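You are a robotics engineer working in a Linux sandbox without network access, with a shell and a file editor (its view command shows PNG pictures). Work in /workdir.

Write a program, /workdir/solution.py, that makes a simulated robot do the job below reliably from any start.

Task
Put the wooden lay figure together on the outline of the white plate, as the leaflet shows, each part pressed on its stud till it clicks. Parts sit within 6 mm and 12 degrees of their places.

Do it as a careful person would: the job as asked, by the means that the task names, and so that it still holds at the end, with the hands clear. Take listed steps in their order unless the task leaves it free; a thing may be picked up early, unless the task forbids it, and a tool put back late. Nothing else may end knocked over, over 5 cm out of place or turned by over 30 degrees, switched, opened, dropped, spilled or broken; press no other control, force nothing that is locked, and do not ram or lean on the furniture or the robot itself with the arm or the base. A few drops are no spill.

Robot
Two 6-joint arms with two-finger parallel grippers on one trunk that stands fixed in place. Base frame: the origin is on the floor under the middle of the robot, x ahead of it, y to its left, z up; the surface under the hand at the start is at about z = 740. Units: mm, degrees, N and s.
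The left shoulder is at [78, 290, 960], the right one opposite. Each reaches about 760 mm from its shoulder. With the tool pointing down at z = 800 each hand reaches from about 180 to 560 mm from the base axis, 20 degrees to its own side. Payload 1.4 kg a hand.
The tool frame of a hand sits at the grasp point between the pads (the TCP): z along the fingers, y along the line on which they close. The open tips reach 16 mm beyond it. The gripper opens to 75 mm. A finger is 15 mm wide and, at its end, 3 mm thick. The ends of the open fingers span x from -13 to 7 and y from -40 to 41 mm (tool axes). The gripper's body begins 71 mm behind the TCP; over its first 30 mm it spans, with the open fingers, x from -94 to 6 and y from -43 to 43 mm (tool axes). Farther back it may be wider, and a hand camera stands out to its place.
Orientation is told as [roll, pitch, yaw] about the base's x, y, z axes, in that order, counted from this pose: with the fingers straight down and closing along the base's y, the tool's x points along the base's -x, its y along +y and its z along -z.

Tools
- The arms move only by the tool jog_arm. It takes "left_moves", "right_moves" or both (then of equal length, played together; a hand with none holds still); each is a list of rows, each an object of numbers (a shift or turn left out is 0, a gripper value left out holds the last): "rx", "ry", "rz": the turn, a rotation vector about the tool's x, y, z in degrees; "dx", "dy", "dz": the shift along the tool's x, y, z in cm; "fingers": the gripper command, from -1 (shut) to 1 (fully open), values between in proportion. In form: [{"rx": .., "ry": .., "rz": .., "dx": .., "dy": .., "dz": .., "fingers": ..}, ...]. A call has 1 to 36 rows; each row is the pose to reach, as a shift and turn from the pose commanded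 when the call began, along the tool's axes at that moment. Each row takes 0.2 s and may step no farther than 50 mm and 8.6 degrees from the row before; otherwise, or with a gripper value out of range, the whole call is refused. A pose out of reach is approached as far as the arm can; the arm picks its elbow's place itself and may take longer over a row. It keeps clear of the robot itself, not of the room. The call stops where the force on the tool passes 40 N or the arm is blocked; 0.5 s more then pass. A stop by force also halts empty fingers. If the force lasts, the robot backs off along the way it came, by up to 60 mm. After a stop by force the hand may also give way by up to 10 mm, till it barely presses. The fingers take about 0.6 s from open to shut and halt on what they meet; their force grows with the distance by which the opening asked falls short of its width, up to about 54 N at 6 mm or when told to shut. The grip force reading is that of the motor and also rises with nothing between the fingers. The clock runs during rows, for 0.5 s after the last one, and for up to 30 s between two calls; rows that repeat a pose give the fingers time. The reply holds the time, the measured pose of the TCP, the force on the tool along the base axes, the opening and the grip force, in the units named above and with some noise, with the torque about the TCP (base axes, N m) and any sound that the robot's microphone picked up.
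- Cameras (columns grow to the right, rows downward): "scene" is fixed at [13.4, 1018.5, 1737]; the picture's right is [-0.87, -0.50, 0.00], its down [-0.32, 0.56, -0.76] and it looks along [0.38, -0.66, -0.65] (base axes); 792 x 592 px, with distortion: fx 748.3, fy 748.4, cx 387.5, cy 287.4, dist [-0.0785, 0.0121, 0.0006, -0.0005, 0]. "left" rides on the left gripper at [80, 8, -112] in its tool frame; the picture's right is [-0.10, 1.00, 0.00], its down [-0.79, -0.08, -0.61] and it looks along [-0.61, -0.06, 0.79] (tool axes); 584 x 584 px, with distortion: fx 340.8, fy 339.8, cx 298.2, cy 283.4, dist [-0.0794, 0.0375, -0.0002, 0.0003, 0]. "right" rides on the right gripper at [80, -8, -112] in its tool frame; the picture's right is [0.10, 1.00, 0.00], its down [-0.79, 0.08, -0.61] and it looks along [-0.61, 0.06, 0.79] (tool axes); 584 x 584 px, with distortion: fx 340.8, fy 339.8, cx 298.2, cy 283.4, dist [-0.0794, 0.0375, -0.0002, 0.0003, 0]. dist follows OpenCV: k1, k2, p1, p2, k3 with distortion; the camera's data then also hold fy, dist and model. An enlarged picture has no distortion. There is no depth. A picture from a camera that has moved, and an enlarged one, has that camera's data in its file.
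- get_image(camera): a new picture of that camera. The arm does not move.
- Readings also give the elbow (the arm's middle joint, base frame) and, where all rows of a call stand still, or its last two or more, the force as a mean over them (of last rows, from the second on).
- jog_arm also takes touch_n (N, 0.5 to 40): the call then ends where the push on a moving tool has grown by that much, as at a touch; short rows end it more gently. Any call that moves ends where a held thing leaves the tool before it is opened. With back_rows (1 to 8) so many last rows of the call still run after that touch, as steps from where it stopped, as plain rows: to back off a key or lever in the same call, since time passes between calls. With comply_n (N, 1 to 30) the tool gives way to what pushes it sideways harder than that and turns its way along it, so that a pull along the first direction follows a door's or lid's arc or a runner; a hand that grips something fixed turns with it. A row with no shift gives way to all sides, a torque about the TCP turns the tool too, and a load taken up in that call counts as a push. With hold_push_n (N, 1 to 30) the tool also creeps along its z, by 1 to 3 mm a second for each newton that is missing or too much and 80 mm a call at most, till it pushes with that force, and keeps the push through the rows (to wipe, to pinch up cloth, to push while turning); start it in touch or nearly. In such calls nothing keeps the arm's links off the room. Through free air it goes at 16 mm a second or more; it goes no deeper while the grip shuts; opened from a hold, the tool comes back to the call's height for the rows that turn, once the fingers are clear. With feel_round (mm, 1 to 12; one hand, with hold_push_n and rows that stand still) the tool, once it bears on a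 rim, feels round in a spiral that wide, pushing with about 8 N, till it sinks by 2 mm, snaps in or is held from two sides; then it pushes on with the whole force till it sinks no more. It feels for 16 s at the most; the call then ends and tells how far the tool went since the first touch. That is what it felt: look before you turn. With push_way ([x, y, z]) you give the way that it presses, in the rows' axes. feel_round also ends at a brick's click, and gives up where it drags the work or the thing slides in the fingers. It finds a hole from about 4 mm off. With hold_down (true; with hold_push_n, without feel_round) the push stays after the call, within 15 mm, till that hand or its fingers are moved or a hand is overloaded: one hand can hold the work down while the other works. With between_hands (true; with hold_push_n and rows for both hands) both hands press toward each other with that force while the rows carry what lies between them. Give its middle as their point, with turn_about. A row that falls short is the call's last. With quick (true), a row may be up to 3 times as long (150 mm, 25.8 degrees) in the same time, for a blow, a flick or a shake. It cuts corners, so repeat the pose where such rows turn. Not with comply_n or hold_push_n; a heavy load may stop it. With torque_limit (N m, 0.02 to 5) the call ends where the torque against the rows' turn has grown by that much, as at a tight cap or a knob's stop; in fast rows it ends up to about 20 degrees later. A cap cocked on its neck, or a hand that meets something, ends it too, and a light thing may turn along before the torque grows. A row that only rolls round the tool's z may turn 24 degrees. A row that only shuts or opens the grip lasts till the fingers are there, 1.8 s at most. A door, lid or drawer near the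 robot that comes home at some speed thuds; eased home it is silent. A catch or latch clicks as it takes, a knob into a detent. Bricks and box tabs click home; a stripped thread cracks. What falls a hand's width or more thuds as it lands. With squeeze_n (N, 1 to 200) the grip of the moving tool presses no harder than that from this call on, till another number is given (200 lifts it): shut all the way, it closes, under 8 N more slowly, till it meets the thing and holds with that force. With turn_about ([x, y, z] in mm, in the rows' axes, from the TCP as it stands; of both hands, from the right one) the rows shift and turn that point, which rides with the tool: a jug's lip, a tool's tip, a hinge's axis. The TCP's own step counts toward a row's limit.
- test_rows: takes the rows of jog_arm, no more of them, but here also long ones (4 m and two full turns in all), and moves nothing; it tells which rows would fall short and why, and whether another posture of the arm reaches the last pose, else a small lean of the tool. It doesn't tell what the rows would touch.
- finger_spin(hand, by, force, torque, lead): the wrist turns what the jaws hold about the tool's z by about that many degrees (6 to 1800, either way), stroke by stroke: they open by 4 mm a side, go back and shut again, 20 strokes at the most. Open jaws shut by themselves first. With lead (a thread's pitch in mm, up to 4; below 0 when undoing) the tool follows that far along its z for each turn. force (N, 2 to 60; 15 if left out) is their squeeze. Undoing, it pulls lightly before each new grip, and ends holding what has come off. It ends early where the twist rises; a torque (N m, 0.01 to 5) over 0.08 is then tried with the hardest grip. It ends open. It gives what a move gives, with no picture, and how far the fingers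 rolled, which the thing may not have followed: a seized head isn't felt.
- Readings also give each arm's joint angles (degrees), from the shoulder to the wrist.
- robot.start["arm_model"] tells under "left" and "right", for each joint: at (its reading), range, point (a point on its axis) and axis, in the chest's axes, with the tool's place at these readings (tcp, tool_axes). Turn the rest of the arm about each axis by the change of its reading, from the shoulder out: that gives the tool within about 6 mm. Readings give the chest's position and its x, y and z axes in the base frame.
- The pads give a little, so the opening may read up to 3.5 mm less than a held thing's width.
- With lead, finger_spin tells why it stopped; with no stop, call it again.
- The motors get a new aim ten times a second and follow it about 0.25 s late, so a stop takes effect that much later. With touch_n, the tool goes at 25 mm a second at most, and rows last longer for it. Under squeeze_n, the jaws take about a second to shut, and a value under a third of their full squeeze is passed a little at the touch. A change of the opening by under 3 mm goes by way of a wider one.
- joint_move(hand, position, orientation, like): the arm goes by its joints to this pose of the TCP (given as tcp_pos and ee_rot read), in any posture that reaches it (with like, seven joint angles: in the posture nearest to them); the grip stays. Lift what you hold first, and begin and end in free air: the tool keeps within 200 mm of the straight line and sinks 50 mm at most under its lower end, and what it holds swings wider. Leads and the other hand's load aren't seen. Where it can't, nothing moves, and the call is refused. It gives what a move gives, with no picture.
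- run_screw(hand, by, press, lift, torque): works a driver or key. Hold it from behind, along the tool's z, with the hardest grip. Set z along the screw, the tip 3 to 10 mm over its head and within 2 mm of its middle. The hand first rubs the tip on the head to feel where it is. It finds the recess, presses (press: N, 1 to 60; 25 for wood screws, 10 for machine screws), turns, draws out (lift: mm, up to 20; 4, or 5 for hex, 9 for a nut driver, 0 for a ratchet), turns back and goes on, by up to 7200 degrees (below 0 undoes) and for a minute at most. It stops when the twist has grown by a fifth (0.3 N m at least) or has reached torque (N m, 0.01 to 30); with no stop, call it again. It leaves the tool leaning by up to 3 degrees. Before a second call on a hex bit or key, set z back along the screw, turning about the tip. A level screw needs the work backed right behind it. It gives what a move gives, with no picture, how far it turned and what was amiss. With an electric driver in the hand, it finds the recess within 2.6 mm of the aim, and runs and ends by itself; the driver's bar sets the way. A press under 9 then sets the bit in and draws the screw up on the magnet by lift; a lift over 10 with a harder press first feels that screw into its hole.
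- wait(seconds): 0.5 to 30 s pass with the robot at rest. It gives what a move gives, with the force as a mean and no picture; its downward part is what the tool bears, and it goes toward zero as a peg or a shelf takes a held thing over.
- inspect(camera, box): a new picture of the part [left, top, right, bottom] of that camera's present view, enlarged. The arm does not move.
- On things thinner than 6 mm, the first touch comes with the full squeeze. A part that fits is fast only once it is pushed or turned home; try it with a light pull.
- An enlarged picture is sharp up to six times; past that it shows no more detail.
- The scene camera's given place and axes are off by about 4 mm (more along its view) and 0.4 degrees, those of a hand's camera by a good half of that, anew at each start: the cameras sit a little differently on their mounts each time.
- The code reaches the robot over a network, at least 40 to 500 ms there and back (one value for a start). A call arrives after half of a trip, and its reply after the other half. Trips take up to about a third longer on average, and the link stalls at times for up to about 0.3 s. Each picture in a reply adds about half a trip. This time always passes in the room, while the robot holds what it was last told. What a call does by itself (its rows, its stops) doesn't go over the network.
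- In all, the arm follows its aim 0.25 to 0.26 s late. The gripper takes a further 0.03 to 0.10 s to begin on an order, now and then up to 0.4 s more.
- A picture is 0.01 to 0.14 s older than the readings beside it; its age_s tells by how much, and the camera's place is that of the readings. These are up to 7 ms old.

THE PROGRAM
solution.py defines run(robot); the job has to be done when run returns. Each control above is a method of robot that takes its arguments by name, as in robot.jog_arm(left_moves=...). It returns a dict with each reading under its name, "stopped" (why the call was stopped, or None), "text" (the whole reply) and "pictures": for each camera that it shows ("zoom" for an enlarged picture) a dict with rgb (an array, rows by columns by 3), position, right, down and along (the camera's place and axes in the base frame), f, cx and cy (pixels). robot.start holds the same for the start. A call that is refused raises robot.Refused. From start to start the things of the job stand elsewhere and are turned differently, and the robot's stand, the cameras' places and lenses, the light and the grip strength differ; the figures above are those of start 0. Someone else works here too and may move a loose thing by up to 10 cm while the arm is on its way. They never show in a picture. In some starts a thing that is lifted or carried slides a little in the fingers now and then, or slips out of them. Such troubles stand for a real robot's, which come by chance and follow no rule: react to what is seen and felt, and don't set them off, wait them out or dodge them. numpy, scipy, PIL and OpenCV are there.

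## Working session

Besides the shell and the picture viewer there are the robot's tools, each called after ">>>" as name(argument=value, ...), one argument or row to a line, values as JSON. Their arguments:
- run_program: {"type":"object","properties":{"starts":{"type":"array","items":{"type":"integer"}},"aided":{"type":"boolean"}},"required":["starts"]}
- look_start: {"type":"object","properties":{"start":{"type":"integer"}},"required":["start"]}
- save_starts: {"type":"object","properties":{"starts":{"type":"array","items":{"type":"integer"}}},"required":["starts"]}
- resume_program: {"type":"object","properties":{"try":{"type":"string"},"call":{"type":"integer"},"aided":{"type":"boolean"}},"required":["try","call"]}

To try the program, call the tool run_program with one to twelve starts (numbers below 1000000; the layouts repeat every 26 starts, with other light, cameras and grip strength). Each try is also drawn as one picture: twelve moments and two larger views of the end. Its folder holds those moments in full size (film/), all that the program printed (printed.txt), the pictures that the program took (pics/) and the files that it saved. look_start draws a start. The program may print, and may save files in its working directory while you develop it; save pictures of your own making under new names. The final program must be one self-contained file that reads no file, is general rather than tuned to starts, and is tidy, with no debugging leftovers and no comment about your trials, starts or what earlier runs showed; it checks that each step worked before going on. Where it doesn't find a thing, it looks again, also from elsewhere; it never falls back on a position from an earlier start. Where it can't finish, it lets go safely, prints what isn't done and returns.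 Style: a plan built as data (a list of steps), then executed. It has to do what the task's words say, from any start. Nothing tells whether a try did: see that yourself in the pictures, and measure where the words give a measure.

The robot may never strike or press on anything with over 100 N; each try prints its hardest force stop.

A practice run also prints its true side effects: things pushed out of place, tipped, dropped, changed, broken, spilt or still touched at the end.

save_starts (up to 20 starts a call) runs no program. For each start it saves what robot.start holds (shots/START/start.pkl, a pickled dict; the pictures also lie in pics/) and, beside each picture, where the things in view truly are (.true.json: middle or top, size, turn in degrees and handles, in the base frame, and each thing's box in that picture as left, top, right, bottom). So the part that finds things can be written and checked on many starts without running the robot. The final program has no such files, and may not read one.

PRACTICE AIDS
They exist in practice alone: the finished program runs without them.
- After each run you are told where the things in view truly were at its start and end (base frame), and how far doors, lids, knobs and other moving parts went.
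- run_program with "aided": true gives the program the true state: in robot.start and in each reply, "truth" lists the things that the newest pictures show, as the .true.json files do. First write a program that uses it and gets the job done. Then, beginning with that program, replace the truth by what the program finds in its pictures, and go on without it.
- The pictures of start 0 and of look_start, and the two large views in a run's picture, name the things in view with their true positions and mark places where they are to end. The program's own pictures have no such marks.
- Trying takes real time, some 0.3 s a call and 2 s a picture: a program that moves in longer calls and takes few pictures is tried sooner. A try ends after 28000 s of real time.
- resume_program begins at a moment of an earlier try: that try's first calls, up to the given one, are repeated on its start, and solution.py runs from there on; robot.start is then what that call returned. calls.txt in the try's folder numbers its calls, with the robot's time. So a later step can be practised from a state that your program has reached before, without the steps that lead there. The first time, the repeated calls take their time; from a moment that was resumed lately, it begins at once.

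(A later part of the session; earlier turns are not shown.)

View /workdir/tmp/leaf.png

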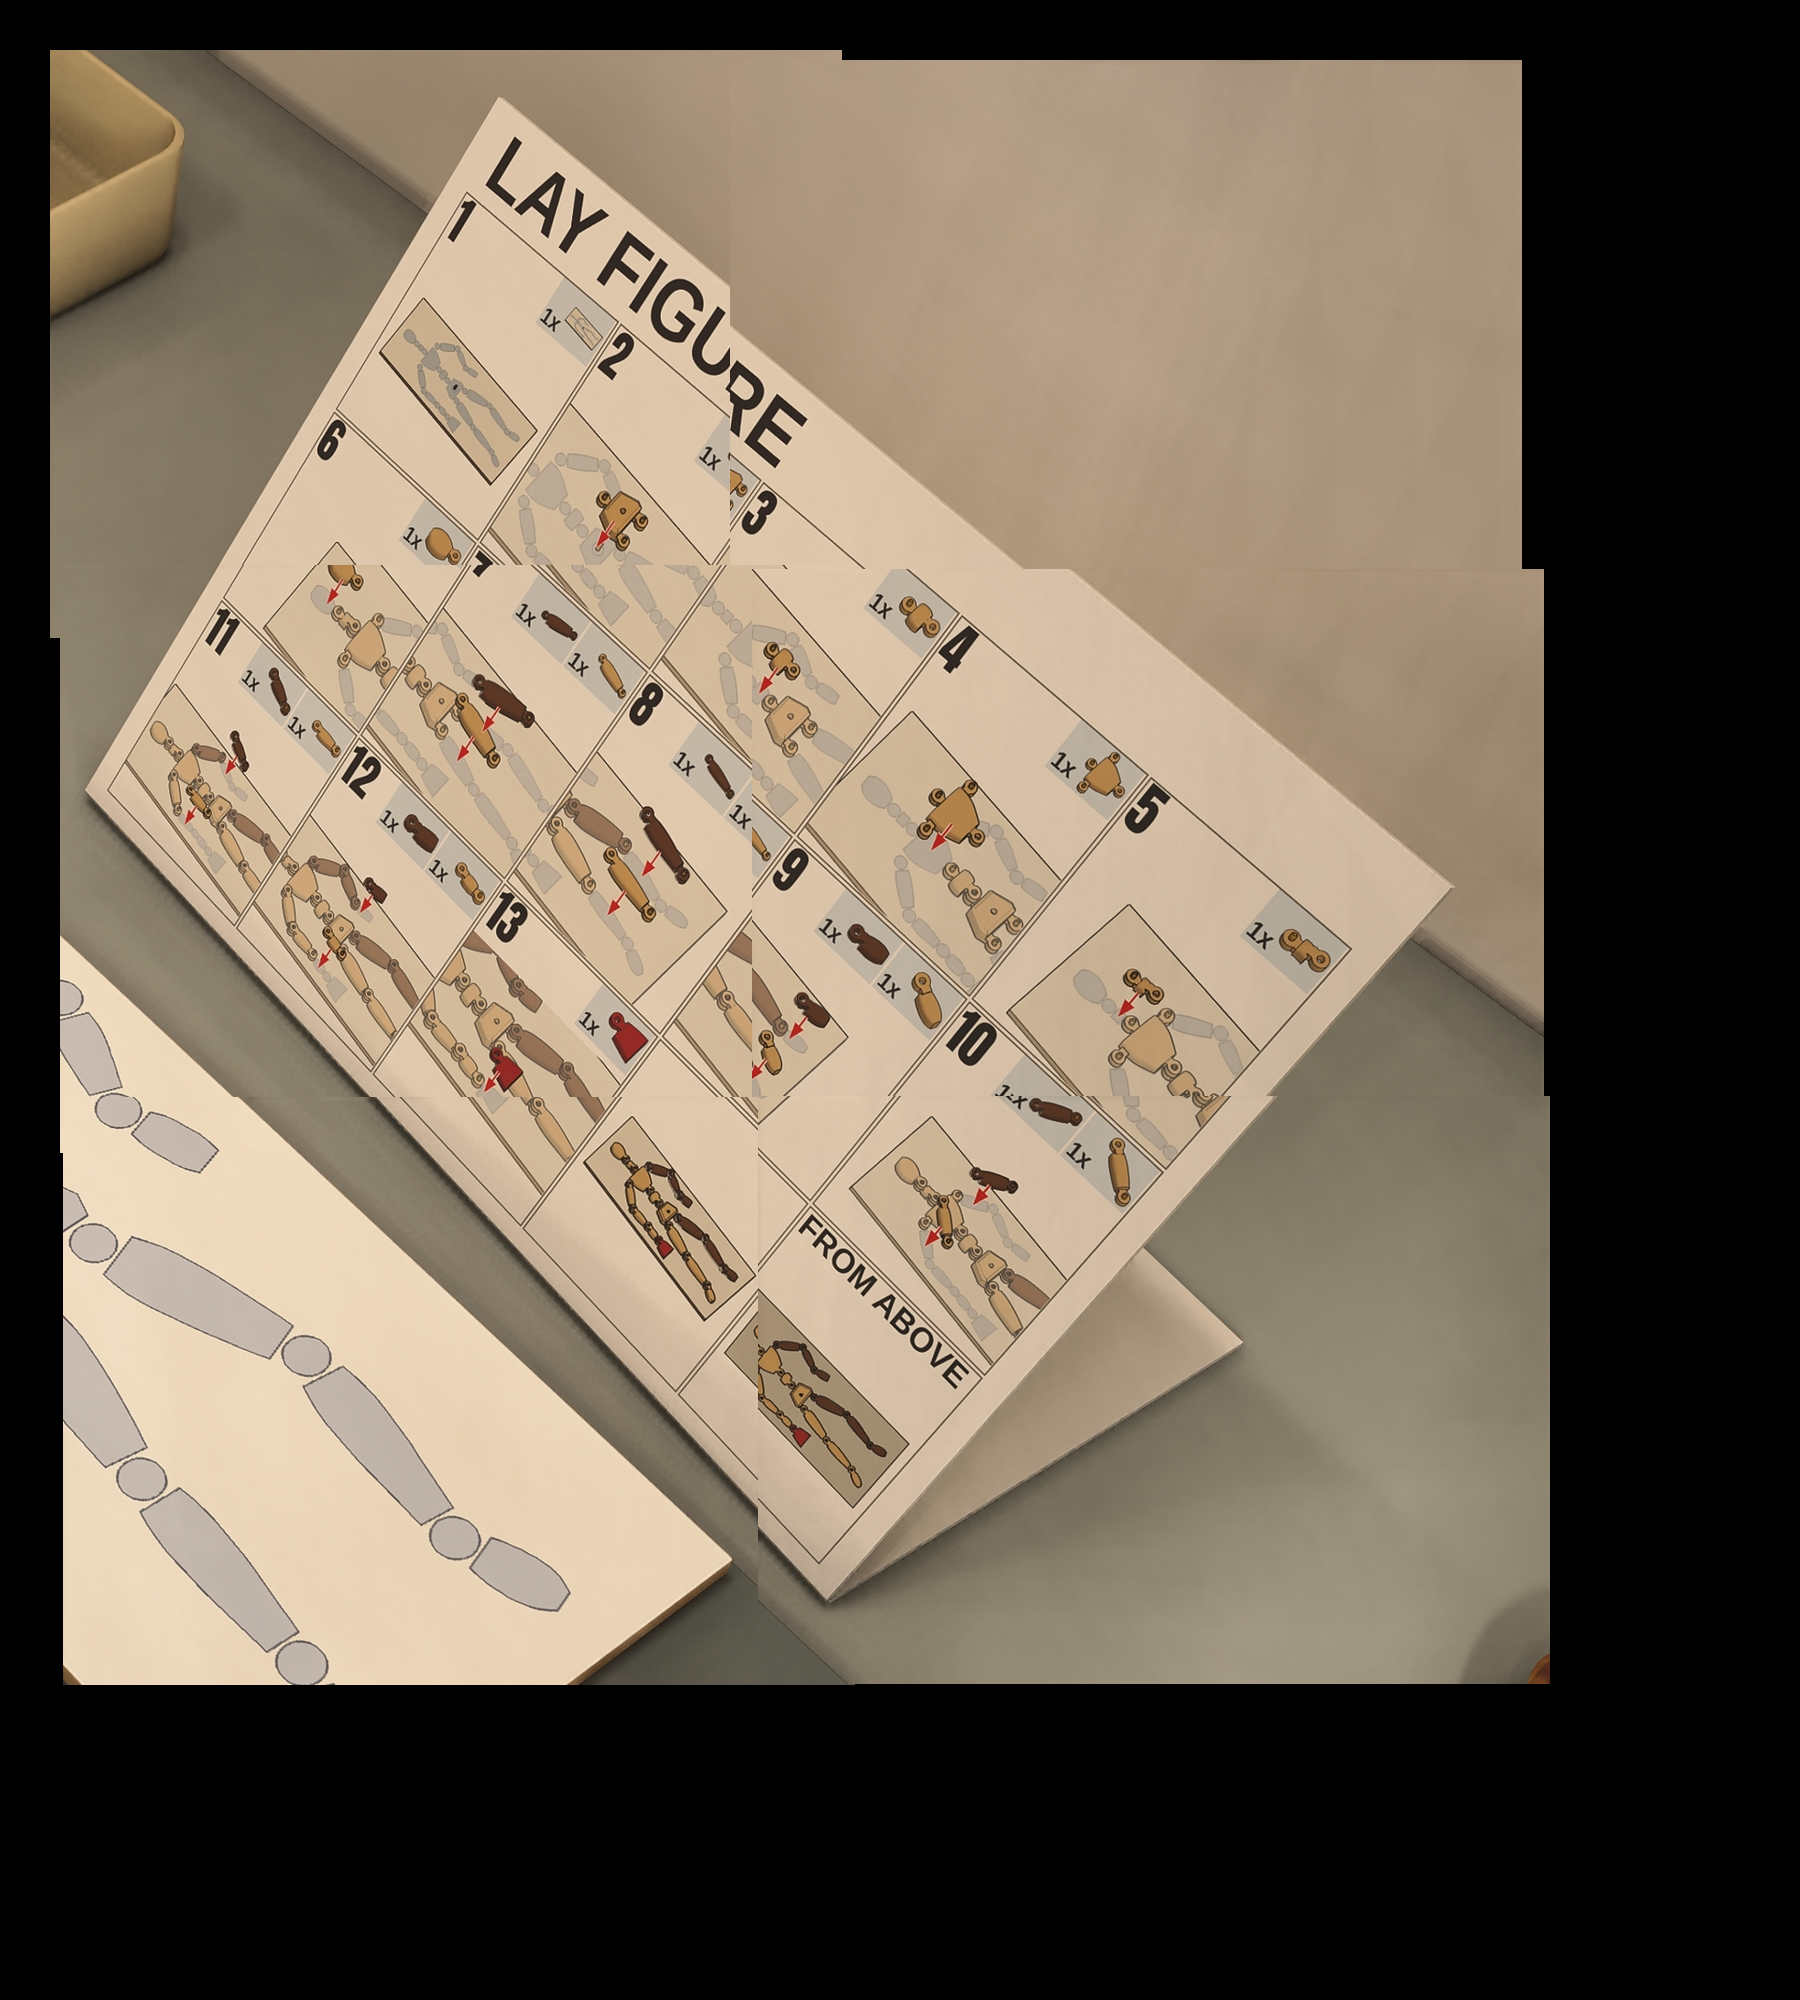

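```bash
cd /workdir; mkdir -p dev; cat > dev/kin.py <<'E'
import numpy as np
from scipy.spatial.transform import Rotation as Rot
R0=np.diag([-1.,1,-1])
def rpy2R(r): return Rot.from_euler('xyz',r,degrees=True).as_matrix()@R0
def R2rpy(R): return Rot.from_matrix(R@R0).as_euler('xyz',degrees=True)
def unit(v): v=np.asarray(v,float); return v/np.linalg.norm(v)
def rot(axis,deg): return Rot.from_rotvec(unit(axis)*np.radians(deg)).as_matrix()
def fk_model(m,q):
    p=np.array(m['tcp'],float); R=np.array(m['tool_axes'],float).T
    for i in range(6,-1,-1):
        if i==2: continue
        Q=rot(m['axis'][i],q[i]-m['at'][i]); c=np.array(m['point'][i])
        p=c+Q@(p-c); R=Q@R
    return p+[0,0,960],R
L1,L2,OFF,L3,L4,LX=264.,252.2,13.76,74.2,165.8,45.
def ik(hand,P,R):
    s=1 if hand=='left' else -1
    x,y,z=R.T
    W=P-L4*z-LX*x-[60,300*s,960]
    az=np.arctan2(W[1],W[0]); u=np.array([np.cos(az),np.sin(az),0]); n=np.array([-u[1],u[0],0])
    a=np.arctan2(z@u,z[2]) % (2*np.pi)
    r=np.hypot(W[0],W[1])-20-L3*np.sin(a); h=W[2]-L3*np.cos(a)
    D=np.hypot(r,h)
    c=(D*D-L1*L1-L2*L2)/(2*L1*L2)
    e=np.arccos(np.clip(c,-1,1))
    q2=np.arctan2(r,h)-np.arctan2(L2*np.sin(e),L1+L2*np.cos(e))
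    q4=np.degrees(e)+OFF
    q5=np.degrees(a-q2)-q4
    q6=90+s*np.degrees(np.arcsin(z@n))
    ax6=-np.cos(a)*u+np.sin(a)*np.array([0,0,1.])
    x0=-ax6; y0=np.cross(z,x0)
    q7=-s*np.degrees(np.arctan2(x@y0,x@x0))
    return np.array([-s*np.degrees(az),np.degrees(q2),q4,q5,q6,q7]),D
if __name__=='__main__':
    import pickle
    for st in (0,3,5):
      d=pickle.load(open(f'/workdir/shots/{st}/start.pkl','rb'))
      for hand in('left','right'):
        m=d['arm_model'][hand]
        for q in ([10,30,0,70,40,70,30],[-20,50,0,40,10,120,-80]):
            P,R=fk_model(m,q); print(hand,q,ik(hand,P,R)[0].round(2))
        print(d[hand+'_joint angles'],ik(hand,np.array(d[hand+'_tcp_pos']),rpy2R(d[hand+'_ee_rot']))[0].round(2))
E
python3 dev/kin.py
```

```text
left [10, 30, 0, 70, 40, 70, 30] [ 9.97 30.25 69.56 40.2  69.97 29.98]
left [-20, 50, 0, 40, 10, 120, -80] [-19.93  50.38  39.29  10.33 120.06 -79.98]
[28.8, 12.0, 0.0, 94.7, 73.6, 89.8, 28.6] [28.78 12.25 94.46 73.59 89.72 28.48]
right [10, 30, 0, 70, 40, 70, 30] [ 9.96 30.25 69.57 40.19 69.97 29.97]
right [-20, 50, 0, 40, 10, 120, -80] [-19.95  50.4   39.22  10.38 120.05 -79.99]
[32.5, 18.4, 0.0, 86.5, 74.8, 89.7, 32.3] [32.45 18.64 86.29 74.77 89.72 32.25]
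left [10, 30, 0, 70, 40, 70, 30] [ 9.97 30.27 69.53 40.22 69.98 29.97]
left [-20, 50, 0, 40, 10, 120, -80] [-19.93  50.37  39.31  10.33 120.07 -79.99]
[-31.6, 4.6, 0.0, 92.0, 83.3, 90.5, -31.4] [-31.49   4.83  91.88  83.26  90.45 -31.29]
right [10, 30, 0, 70, 40, 70, 30] [ 9.97 30.26 69.56 40.2  69.97 29.97]
right [-20, 50, 0, 40, 10, 120, -80] [-19.94  50.34  39.4   10.28 120.05 -79.99]
[18.1, 16.1, 0.0, 89.5, 74.2, 89.6, 17.8] [17.99 16.29 89.34 74.12 89.55 17.79]
left [10, 30, 0, 70, 40, 70, 30] [ 9.96 30.25 69.57 40.19 69.98 29.96]
left [-20, 50, 0, 40, 10, 120, -80] [-19.93  50.36  39.32  10.33 120.08 -79.99]
[-34.1, 4.7, 0.0, 93.8, 81.5, 90.3, -33.8] [-34.03   4.85  93.62  81.45  90.31 -33.73]
right [10, 30, 0, 70, 40, 70, 30] [ 9.96 30.28 69.52 40.2  69.98 29.97]
right [-20, 50, 0, 40, 10, 120, -80] [-19.93  50.4   39.26  10.33 120.07 -79.98]
[-32.5, 4.7, 0.0, 103.3, 71.9, 90.4, -32.2] [-32.39   4.98 103.12  71.91  90.36 -32.09]
```

```bash
cd /workdir; cat > tmp/fitkin.py <<'E'
import sys; sys.path.insert(0,'dev')
import kin, numpy as np, pickle
from scipy.optimize import least_squares
rng=np.random.default_rng(0); data=[]
for st in range(13):
  d=pickle.load(open(f'/workdir/shots/{st}/start.pkl','rb'))
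  for hand in('left','right'):
    for k in range(5):
        q=[rng.uniform(-50,50),rng.uniform(0,70),0,rng.uniform(40,120),rng.uniform(-30,60),rng.uniform(50,130),rng.uniform(-100,100)]
        data.append((hand,np.delete(q,2),*kin.fk_model(d['arm_model'][hand],q)))
def f(p):
    kin.L1,kin.L2,kin.OFF,kin.L3,kin.L4,kin.LX=p
    return np.concatenate([kin.ik(h,P,R)[0]-q for h,q,P,R in data])
r=least_squares(f,[264,252.2,13.76,74.2,165.8,45]); print(r.x,np.std(r.fun))
E
python3 tmp/fitkin.py
```

```text
[264.03912184 252.2107241   13.75894485  74.04677393 166.27977338
  44.00755533] 0.014554253988947873
```

```bash
cd /workdir; sed -i 's/^L1,L2,OFF,L3,L4,LX=.*/L1,L2,OFF,L3,L4,LX=264.04,252.21,13.76,74.05,166.28,44.0/' dev/kin.py
cat > dev/ex.py <<'E'
import numpy as np, cv2, pickle, json
from kin import *
LIM=np.array([[-148,173],[-88,118],[2,175],[-88,88],[2,178],[-118,118.]])
def reach(hand,P,R,m=3,Dmax=510):
    q,D=ik(hand,P,R)
    return D<Dmax and np.all(q>LIM[:,0]+m) and np.all(q<LIM[:,1]-m)
def cam_in_tool(start,hand):
    p=start['pictures'][hand]; R=rpy2R(start[hand+'_ee_rot'])
    return R.T@(np.array(p['position'])-start[hand+'_tcp_pos']), R.T@np.array([p['right'],p['down'],p['along']]).T
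def project(p,X):
    X=np.atleast_2d(X); c=(X-p['position'])@np.array([p['right'],p['down'],p['along']]).T
    n=c[:,:2]/c[:,2:]
    if 'dist' in p:
        k1,k2,p1,p2,k3=p['dist']; r2=(n**2).sum(1); x,y=n.T; g=1+k1*r2+k2*r2**2+k3*r2**3
        n=np.stack([x*g+2*p1*x*y+p2*(r2+2*x*x),y*g+p1*(r2+2*y*y)+2*p2*x*y],1)
    return n*[p['f'],p.get('fy',p['f'])]+[p['cx'],p['cy']]
def backproject(p,uv,z):
    uv=np.atleast_2d(np.asarray(uv,float))
    K=np.array([[p['f'],0,p['cx']],[0,p.get('fy',p['f']),p['cy']],[0,0,1]])
    n=cv2.undistortPoints(uv[:,None],K,np.array(p.get('dist',np.zeros(5)),float))[:,0]
    d=np.c_[n,np.ones(len(n))]@np.array([p['right'],p['down'],p['along']])
    return p['position']+d*((z-p['position'][2])/d[:,2])[:,None]
def view_pose(hand,cam,T,dist,az,el,roll=0,off=20):
    "camera looks at T along direction az (heading), el (deg from straight down)"
    cp,cR=cam
    d=np.array([np.cos(np.radians(az))*np.sin(np.radians(el)),np.sin(np.radians(az))*np.sin(np.radians(el)),-np.cos(np.radians(el))])
    dt=cR@np.array([0,-np.sin(np.radians(off)),np.cos(np.radians(off))])
    Rb=rot([0,0,1],roll)@R0
    v=Rb@dt; ax=np.cross(v,d); A=rot(ax,np.degrees(np.arctan2(np.linalg.norm(ax),v@d)))
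    R=A@Rb
    return np.array(T)-dist*d-R@cp,R
E
cat > solution.py <<'E'
import sys; sys.path.insert(0,'/workdir/dev')
from ex import *
def run(robot):
    st=robot.start
    things={t['name']:t for t in st['truth']} if isinstance(st['truth'],list) else st['truth']
    print(list(things))
    sc=st['pictures']['scene']
    T={n:np.array(t['centre']) for n,t in things.items()}
    T['dark hand']=backproject(sc,[438,400],757)[0]
    T['red bag']=backproject(sc,[517,493],757)[0]
    print(T)
    out=[]
    for n,c in T.items():
        uv=project(sc,c)[0]
        r=robot.inspect(camera='scene',box=[int(uv[0]-66),int(uv[1]-50),int(uv[0]+66),int(uv[1]+49)])
        out.append(dict(name=n,kind='scene',pic=r['pictures']['zoom']))
    for n,c in T.items():
        hand='left' if c[1]>0 else 'right'; s=1 if hand=='left' else -1
        cam=cam_in_tool(st,hand)
        rad=np.degrees(np.arctan2(c[1]-300*s,c[0]-60))
        for (daz,el,droll) in [(0,0,0),(0,58,0),(75,55,75),(-75,55,-75)]:
            ok=False
            for e2 in (0,10,20,30):
                az=rad+daz*(1-e2/60) 
                P,R=view_pose(hand,cam,c,175,az,el+(e2 if el==0 else 0),rad+droll*(1-e2/60))
                if reach(hand,P,R) and P[2]>805: ok=True;break
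            if not ok: print('skip',n,daz,el);continue
            try:
                r=robot.joint_move(hand=hand,position=[float(v) for v in P],orientation=[float(v) for v in R2rpy(R)])
            except robot.Refused as e:
                print('refused',n,daz,e);continue
            r=robot.wait(seconds=0.5)
            z=robot.inspect(camera=hand,box=[160,20,440,300])['pictures']['zoom']
            out.append(dict(name=n,kind=hand,pic=z,read={k:v for k,v in r.items() if k.startswith(hand)},P=P,R=R))
            print(n,daz,el,P.round(),np.array(r[hand+'_tcp_pos'])-P)
        r=robot.joint_move(hand=hand,position=[300,400*s,960],orientation=[0,0,0]) if 0 else None
    pickle.dump(dict(shots=out,truth=things),open('shots.pkl','wb'))
E
```

```text
(no output)
```

>>> run_program(
  starts=[5],
  aided=true,
)

```text
start 5: the program ran to its end; ended at 218 s after 205 calls; force stops 0; side effects: none; picture: runs/005_start5/film.png
truly, at the start (base frame, mm): wooden pelvis middle [652.0, -205.0, 759.0], turned -66.0 degrees; wooden waist middle [640.0, -300.0, 758.0], turned 158.0 degrees; wooden chest middle [706.0, 485.0, 760.0], turned -157.0 degrees; wooden neck middle [364.0, 330.0, 748.0], turned 86.0 degrees; wooden head middle [544.0, 502.0, 760.0], turned 149.0 degrees; pale thigh middle [564.0, 423.0, 759.0], turned -166.0 degrees; pale shin middle [430.0, 501.0, 758.0], turned 158.0 degrees; pale foot middle [518.0, 595.0, 748.0], turned -95.0 degrees; pale upper arm middle [381.0, 177.0, 755.0], turned -17.0 degrees; pale forearm middle [492.0, 148.0, 757.0], turned 109.0 degrees; pale hand middle [452.0, 245.0, 757.0], turned -180.0 degrees; dark thigh middle [452.0, -66.0, 759.0], turned 162.0 degrees; dark shin middle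 [544.0, -382.0, 755.0], turned -93.0 degrees; dark foot middle [405.0, -137.0, 757.0], turned -89.0 degrees; dark upper arm middle [476.0, 36.0, 758.0], turned -136.0 degrees; dark forearm middle [551.0, -241.0, 757.0], turned -22.0 degrees
truly, at the end (base frame, mm): wooden pelvis middle [652.0, -205.0, 759.0], turned -66.0 degrees; wooden waist middle [640.0, -300.0, 758.0], turned 158.0 degrees; wooden chest middle [706.0, 485.0, 760.0], turned -157.0 degrees; wooden neck middle [364.0, 330.0, 748.0], turned 86.0 degrees; wooden head middle [531.0, 436.0, 761.0], turned -155.0 degrees; pale thigh middle [564.0, 422.0, 759.0], turned -164.0 degrees; pale shin middle [430.0, 501.0, 758.0], turned 158.0 degrees; pale upper arm middle [381.0, 177.0, 755.0], turned -17.0 degrees; pale forearm middle [492.0, 148.0, 757.0], turned 109.0 degrees; pale hand middle [452.0, 245.0, 757.0], turned 180.0 degrees; dark thigh middle [452.0, -66.0, 759.0], turned 162.0 degrees; dark shin middle [544.0, -382.0, 755.0], turned -93.0 degrees; dark upper arm middle [476.0, 36.0, 758.0], turned -136.0 degrees; dark forearm middle [551.0, -241.0, 757.0], turned -22.0 degrees; red handbag middle [454.0, -331.0, 757.0], turned 45.0 degrees; lay figure work board middle [562.0, 90.0, 744.0], turned -90.0 degrees
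.88116552  0.18077206 -1.6693643 ]
pale forearm 75 55 [488. 135. 817.] [-0.32097791 -0.55259262  0.38922411]
pale forearm -75 55 [489. 161. 817.] [-1.09902544  1.07091033 -1.51077589]
pale hand 0 0 [484. 236. 808.] [ 0.69424025 -0.93371515  0.49771517]
pale hand 0 58 [436. 243. 816.] [-1.02055055 -0.08610501 -1.4693643 ]
pale hand 75 55 [451. 232. 817.] [ 0.08537854 -0.45718003  0.08922411]
pale hand -75 55 [446. 257. 817.] [-0.60515794  0.53869222 -0.61077589]
dark thigh 0 0 [470. -50. 814.] [0.21430377 0.087059   0.54079363]
dark thigh 0 58 [437. -71. 817.] [-1.17833845 -0.5793484  -1.76126775]
dark thigh 75 55 [452. -79. 818.] [-0.4728918  -1.31905263  0.01517632]
dark thigh -75 55 [446. -55. 818.] [-0.05620778  0.73121826  0.21517632]
dark shin 0 0 [ 558. -380.  814.] [ 1.55053049 -0.8557464   1.2531031 ]
dark shin 0 58 [ 529. -376.  813.] [-0.53019624  0.08147784 -1.36126775]
dark shin 75 55 [ 535. -392.  814.] [ 0.029853   -0.24536427  0.91517632]
dark shin -75 55 [ 547. -369.  814.] [0.74024848 0.6739137  0.81517632]
dark foot 0 0 [ 433. -119.  807.] [-0.14477089  0.2763409   0.51019862]
dark foot 0 58 [ 389. -140.  815.] [-0.69292109 -1.062763   -1.36126775]
dark foot 75 55 [ 404. -150.  816.] [-0.02917162 -0.80128729  0.31517632]
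dark foot -75 55 [ 400. -125.  816.] [-0.27441838  0.48057547  0.51517632]
dark upper arm 0 0 [485.  25. 818.] [ 0.86282243 -1.70941663  1.46867814]
dark upper arm 0 58 [461.  41. 817.] [-0.91745626  0.36456168 -1.6693643 ]
refused dark upper arm 75 it found no way there; nothing moved
dark upper arm -75 55 [476.  49. 818.] [0.90952843 0.50468479 1.28922411]
dark forearm 0 0 [ 564. -235.  816.] [ 1.00442054 -0.12721604  1.6531031 ]
dark forearm 0 58 [ 535. -239.  815.] [-0.66505659 -0.03323637 -2.26126775]
dark forearm 75 55 [ 546. -253.  816.] [-0.45691085 -0.32339246 -0.08482368]
dark forearm -75 55 [ 550. -228.  816.] [-0.07554971  0.86621666  0.31517632]
dark hand 0 0 [ 484. -116.  812.] [0.91826714 0.37081668 1.44079363]
dark hand 0 58 [ 448. -132.  815.] [-1.27586243  0.30257054 -2.06126775]
dark hand 75 55 [ 462. -142.  816.] [ 0.19711718 -0.86123384  0.61517632]
dark hand -75 55 [ 459. -117.  816.] [-0.17375298  0.89007774  0.31517632]
red bag 0 0 [ 493. -331.  807.] [ 1.08603269 -0.80160582  0.71019862]
red bag 0 58 [ 445. -328.  815.] [-0.71438306 -0.02173815 -1.16126775]
red bag 75 55 [ 452. -343.  816.] [ 0.20112981 -0.42770348  0.01517632]
red bag -75 55 [ 462. -320.  816.] [0.57151092 0.31932779 0.21517632]
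```

```bash
cd /workdir; grep -E "skip|refused" runs/005_start5/printed.txt; cat > tmp/mont2.py <<'E'
import pickle,cv2,numpy as np,sys
D=pickle.load(open(sys.argv[1],'rb'))
names=[]
for s in D['shots']:
    if s['name'] not in names: names.append(s['name'])
for k in range(0,len(names),3):
    rows=[]
    for n in names[k:k+3]:
        ims=[]
        for s in D['shots']:
            if s['name']==n and s['kind']!='scene':
                im=s['pic']['rgb'][:,:,::-1].copy(); im=cv2.resize(im,(480,480),interpolation=cv2.INTER_AREA); cv2.putText(im,n,(5,20),0,.6,(0,255,0),1); ims.append(im)
        while len(ims)<4: ims.append(np.zeros((480,480,3),np.uint8))
        rows.append(np.hstack(ims[:4]))
    cv2.imwrite(f'tmp/p{k//3}.png',np.vstack(rows))
E
python3 tmp/mont2.py runs/005_start5/shots.pkl
```

```text
skip wooden pelvis 0 0
skip wooden waist 0 0
skip wooden chest 0 0
skip wooden chest 0 58
skip wooden chest 75 55
skip wooden chest -75 55
skip wooden head 0 0
skip pale thigh 0 0
skip pale foot 0 0
refused dark upper arm 75 it found no way there; nothing moved
```

View /workdir/tmp/p0.png

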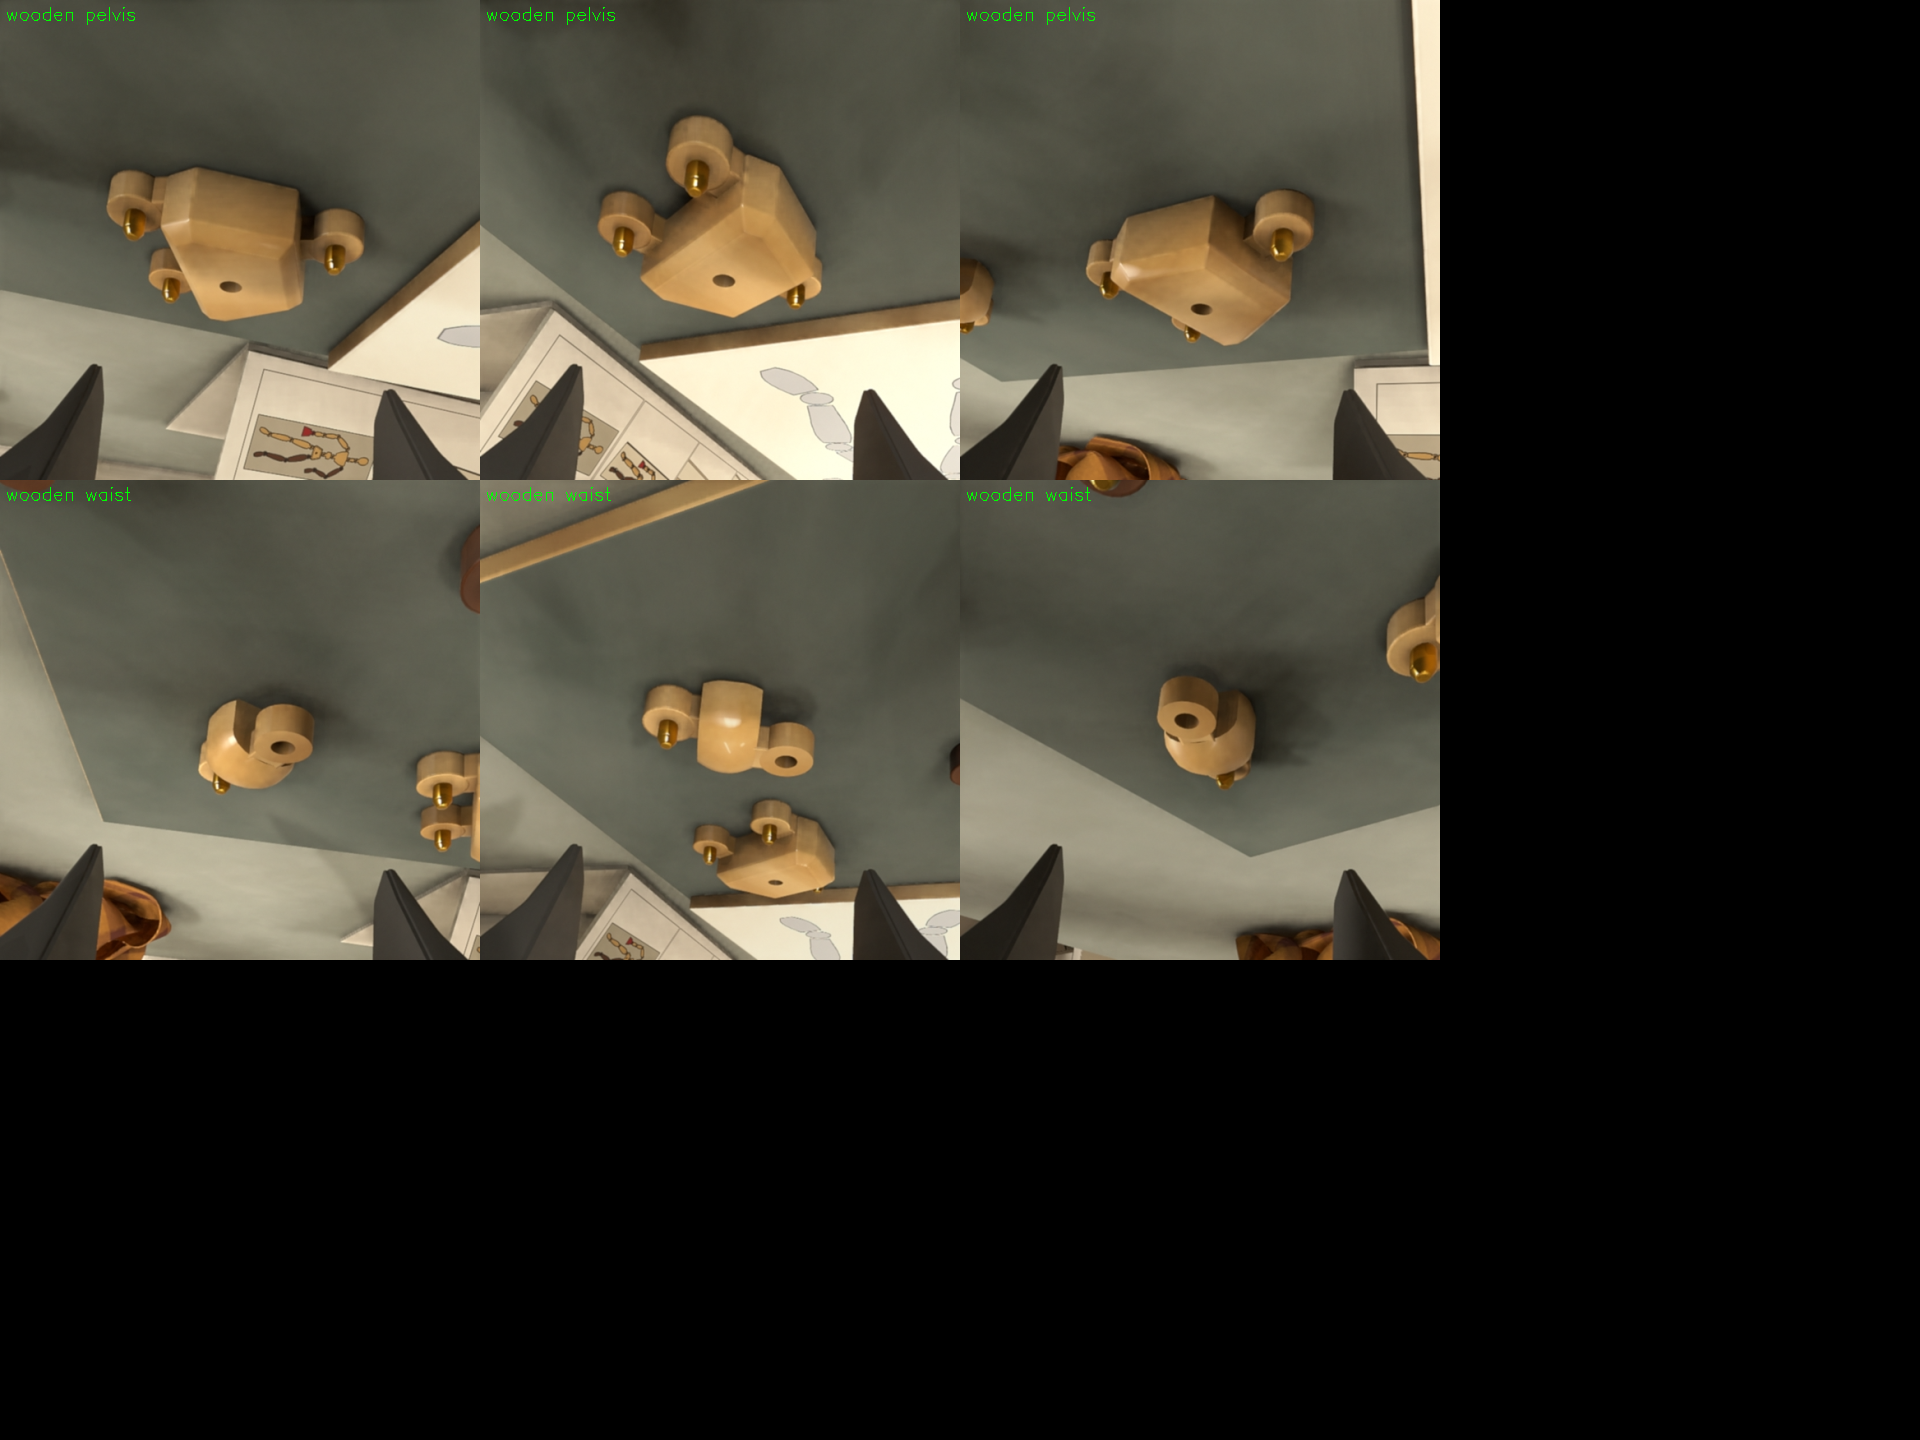

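View /workdir/tmp/p1.png

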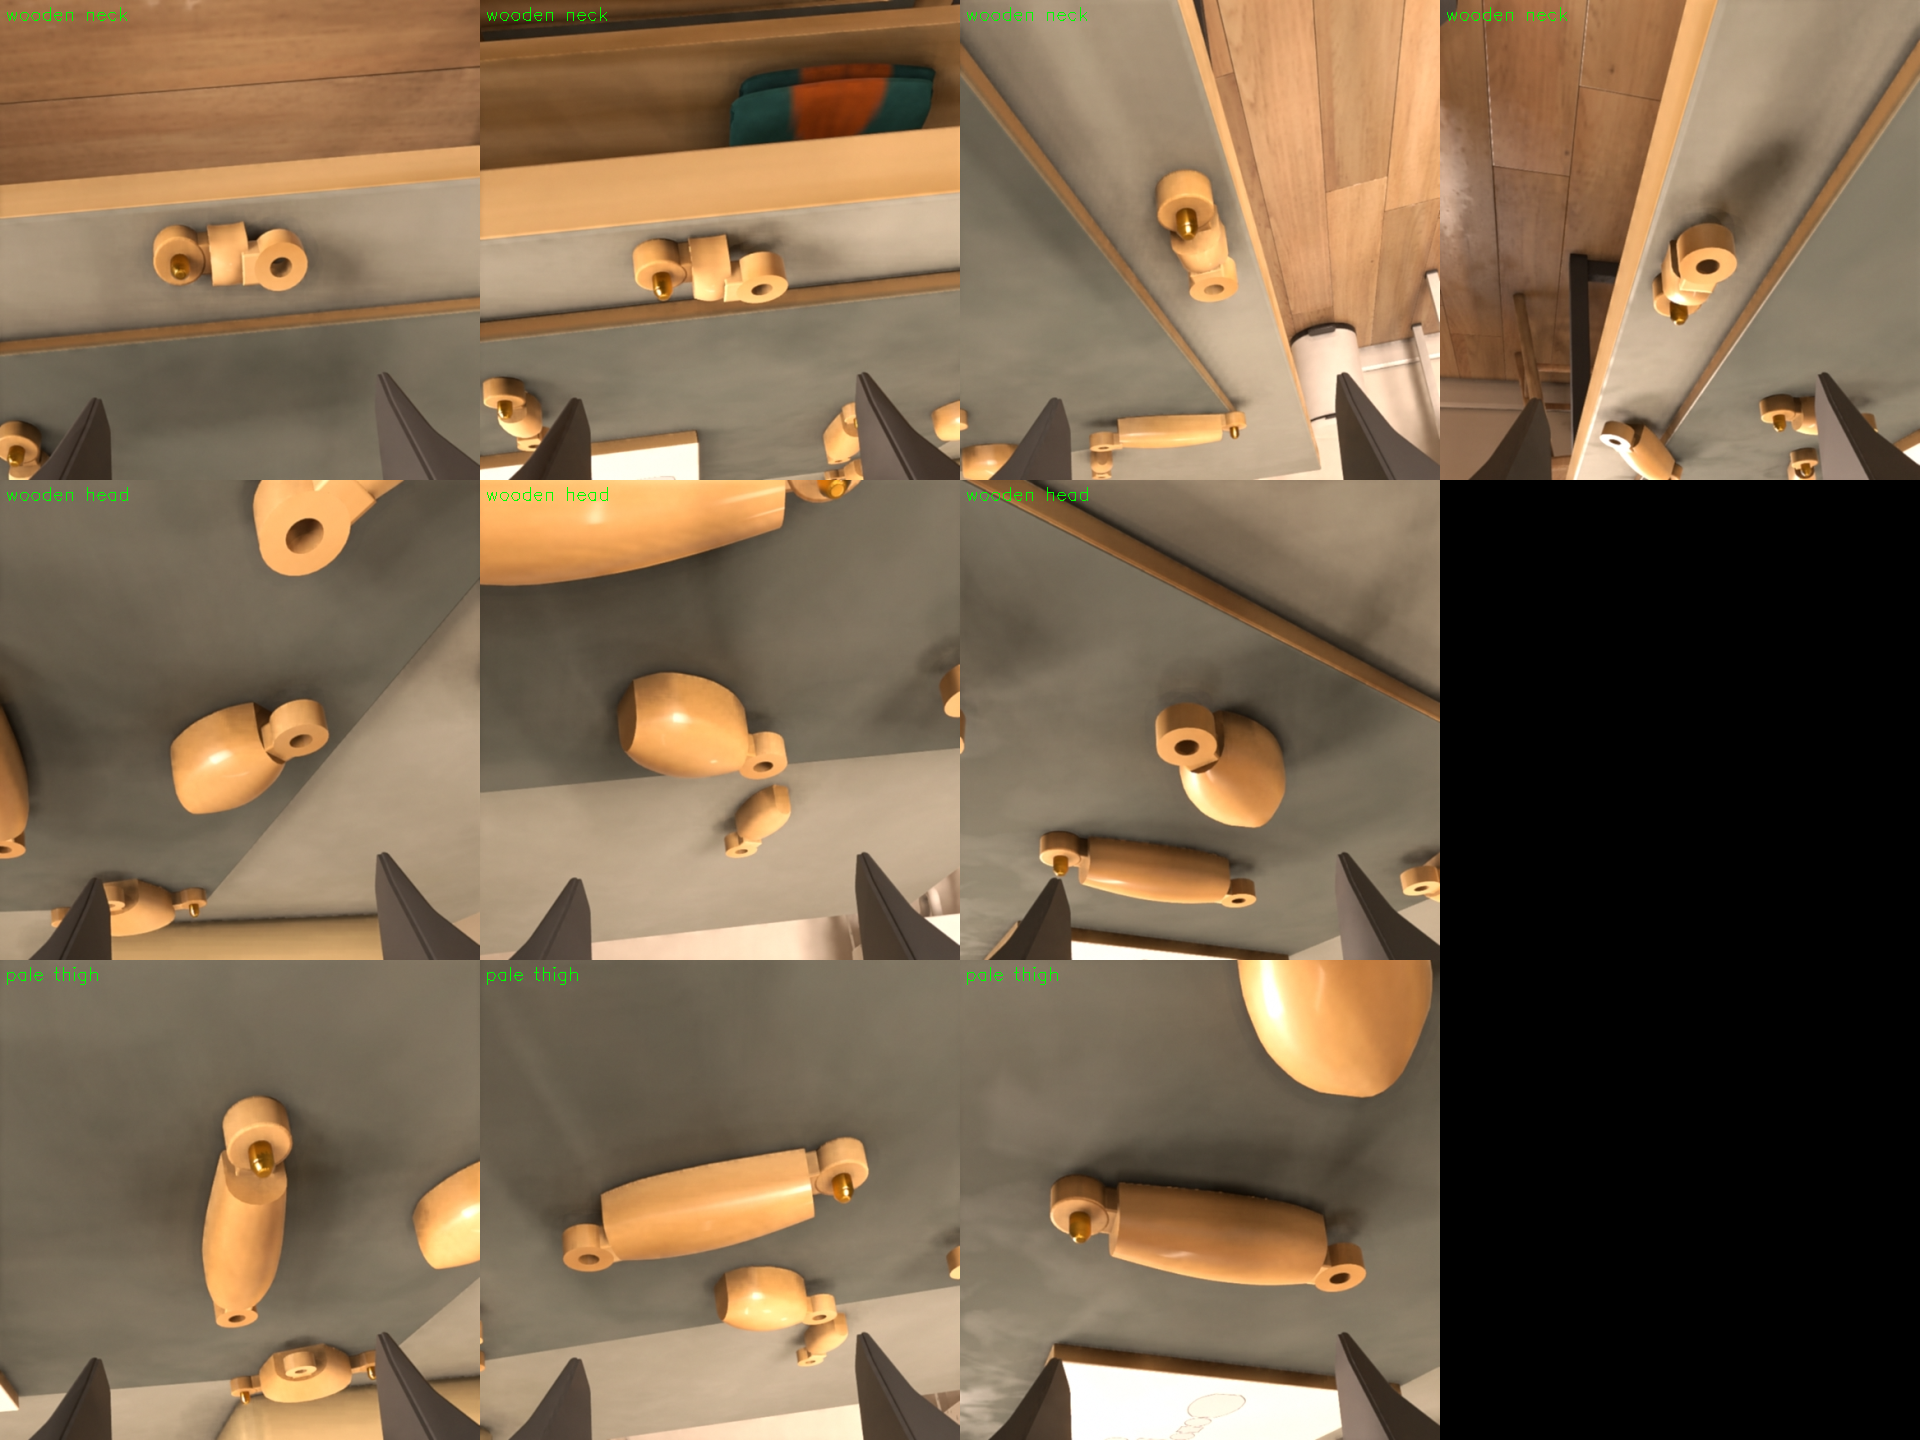

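```bash
cd /workdir; cat > tmp/mont3.py <<'E'
import pickle,cv2,numpy as np,sys
D=pickle.load(open('runs/005_start5/shots.pkl','rb'))
rows=[]
for ns in [('pale shin','pale foot'),('pale upper arm','pale forearm'),('pale hand','dark hand'),('dark foot','red bag'),('dark thigh','dark upper arm')]:
    ims=[]
    for n in ns:
        a=[]
        for s in D['shots']:
            if s['name']==n and s['kind']!='scene':
                im=s['pic']['rgb'][130:480,110:470,::-1].copy(); im=cv2.resize(im,(250,250),interpolation=cv2.INTER_AREA); cv2.putText(im,n,(5,20),0,.5,(0,255,0),1); a.append(im)
        while len(a)<4: a.append(np.zeros((250,250,3),np.uint8))
        ims+=a
    rows.append(np.hstack(ims))
cv2.imwrite('tmp/p0.png',np.vstack(rows))
E
python3 tmp/mont3.py
```

```text
(no output)
```

View /workdir/tmp/p0.png

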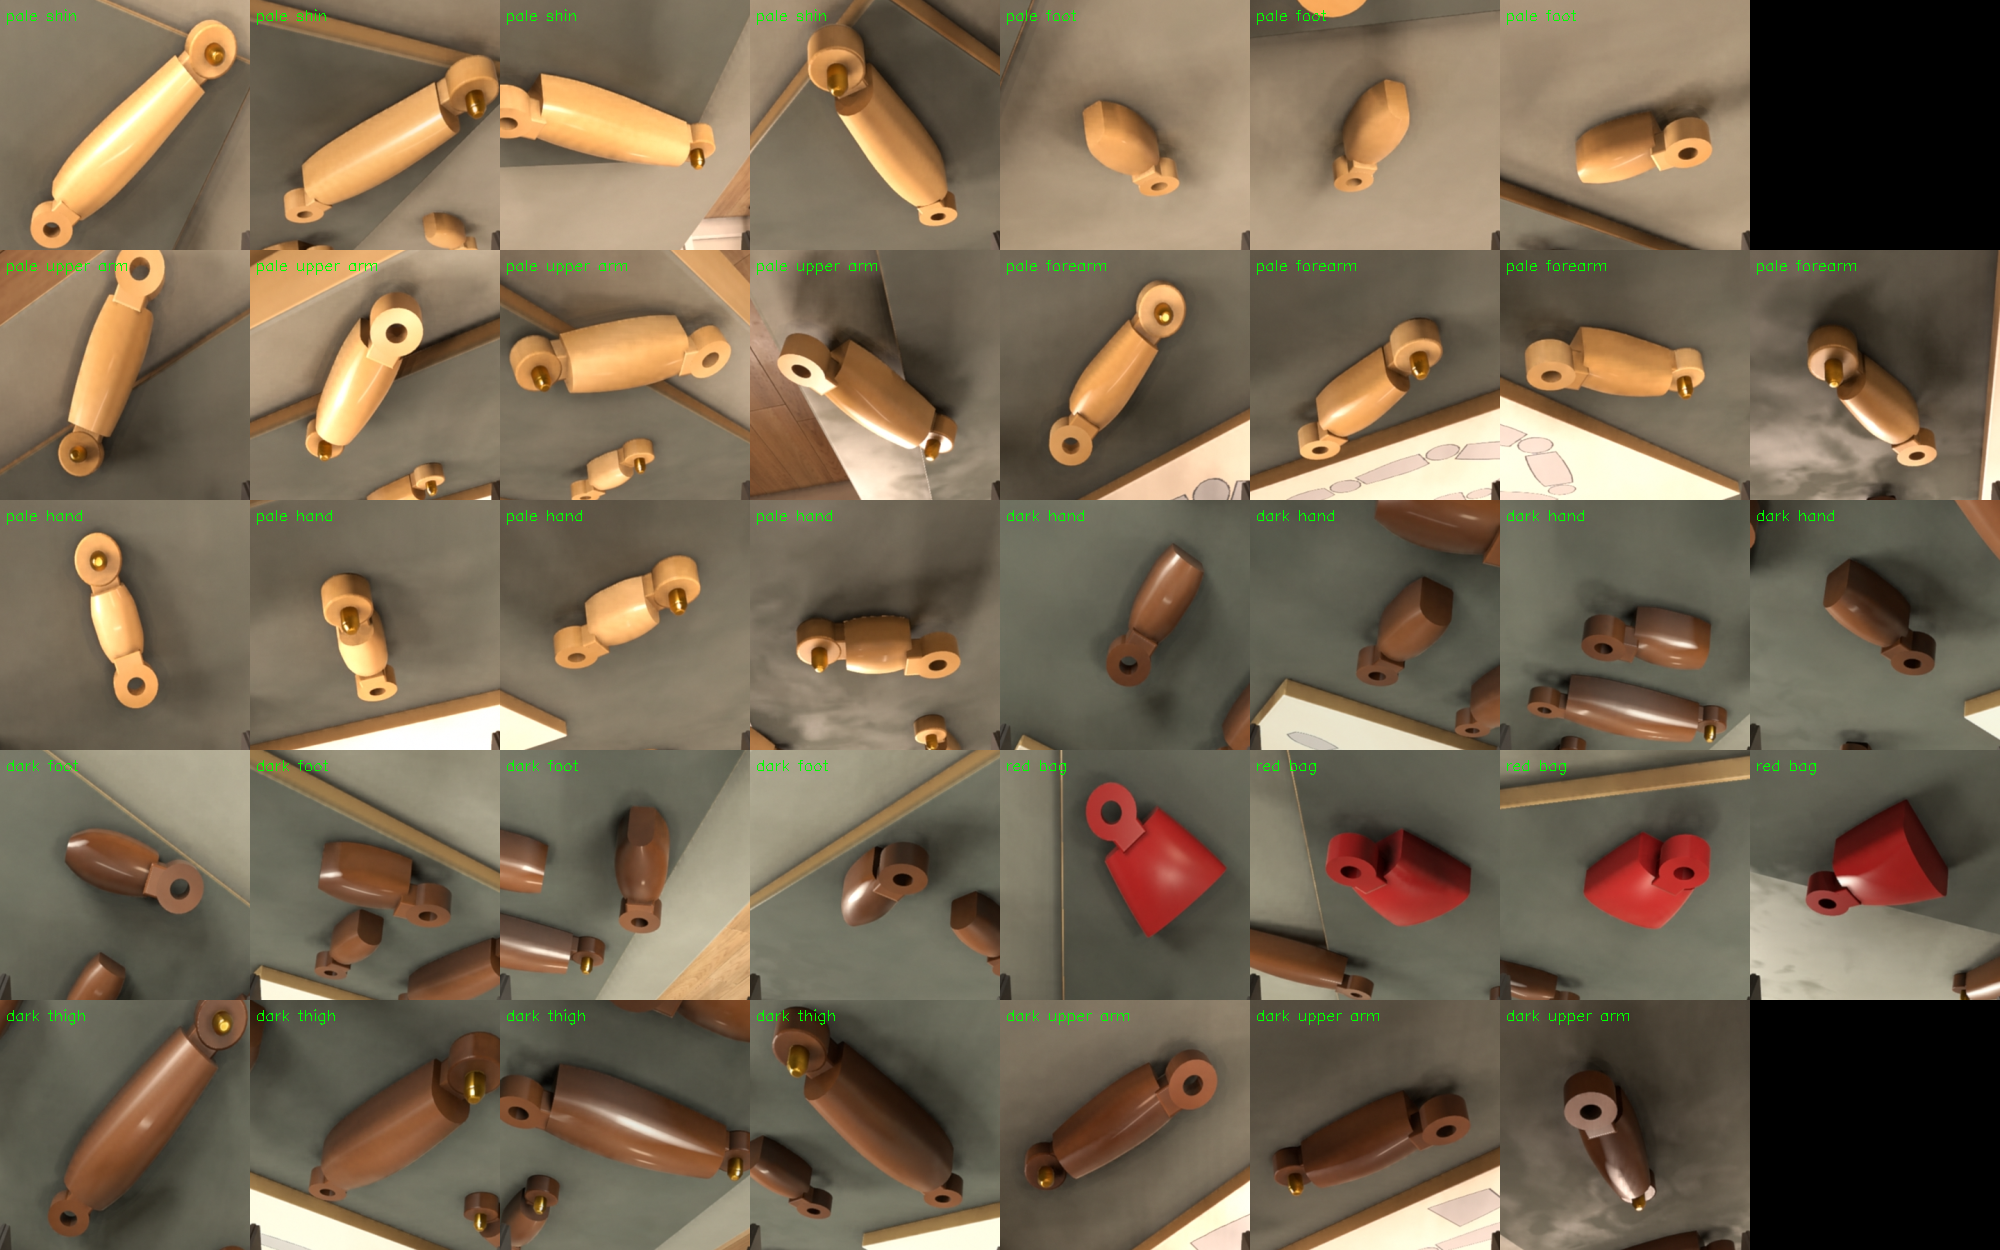

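```bash
cd /workdir; cat > solution.py <<'E'
import sys; sys.path.insert(0,'/workdir/dev')
from ex import *
def run(robot):
    st=robot.start
    sc=st['pictures']['scene']
    for hand,s in(('left',1),('right',-1)):
        robot.joint_move(hand=hand,position=[170,s*480,1000],orientation=[0,0,s*45])
    r=robot.get_image(camera='scene'); sc=r['pictures']['scene']
    out=[dict(kind='full',pic=sc,truth=r['truth'])]
    g=cv2.cvtColor(sc['rgb'],cv2.COLOR_RGB2GRAY)
    xs,ys=np.meshgrid(np.arange(380,800,2.),np.arange(-400,400,2.))
    uv=project(sc,np.c_[xs.ravel(),ys.ravel(),np.full(xs.size,755)]).astype(np.float32)
    top=cv2.remap(g,uv[:,0].reshape(xs.shape),uv[:,1].reshape(xs.shape),cv2.INTER_LINEAR).astype(float)
    b=cv2.boxFilter(top,-1,(95,225))-cv2.boxFilter(top,-1,(115,245))*0.9
    b[:120]=0;b[-120:]=0;b[:,:45]=0;b[:,165:]=0
    i,j=np.unravel_index(b.argmax(),b.shape); c=np.array([xs[i,j],ys[i,j],755]); print(c)
    for dy in (-170,-57,57,170):
        uv=project(sc,c+np.array([[-110,dy-70,0],[110,dy-70,0],[-110,dy+70,0],[110,dy+70,0]]))
        lo,hi=uv.min(0),uv.max(0)
        r=robot.inspect(camera='scene',box=[int(lo[0]),int(lo[1]),int(hi[0]),int(hi[1])])
        out.append(dict(kind='zoom',pic=r['pictures']['zoom'],truth=r['truth']))
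        print([t for t in r['truth'] if 'board' in t['name'] or 'plate' in t['name']])
    pickle.dump(dict(shots=out,c=c),open('shots.pkl','wb'))
E
```

```text
(no output)
```

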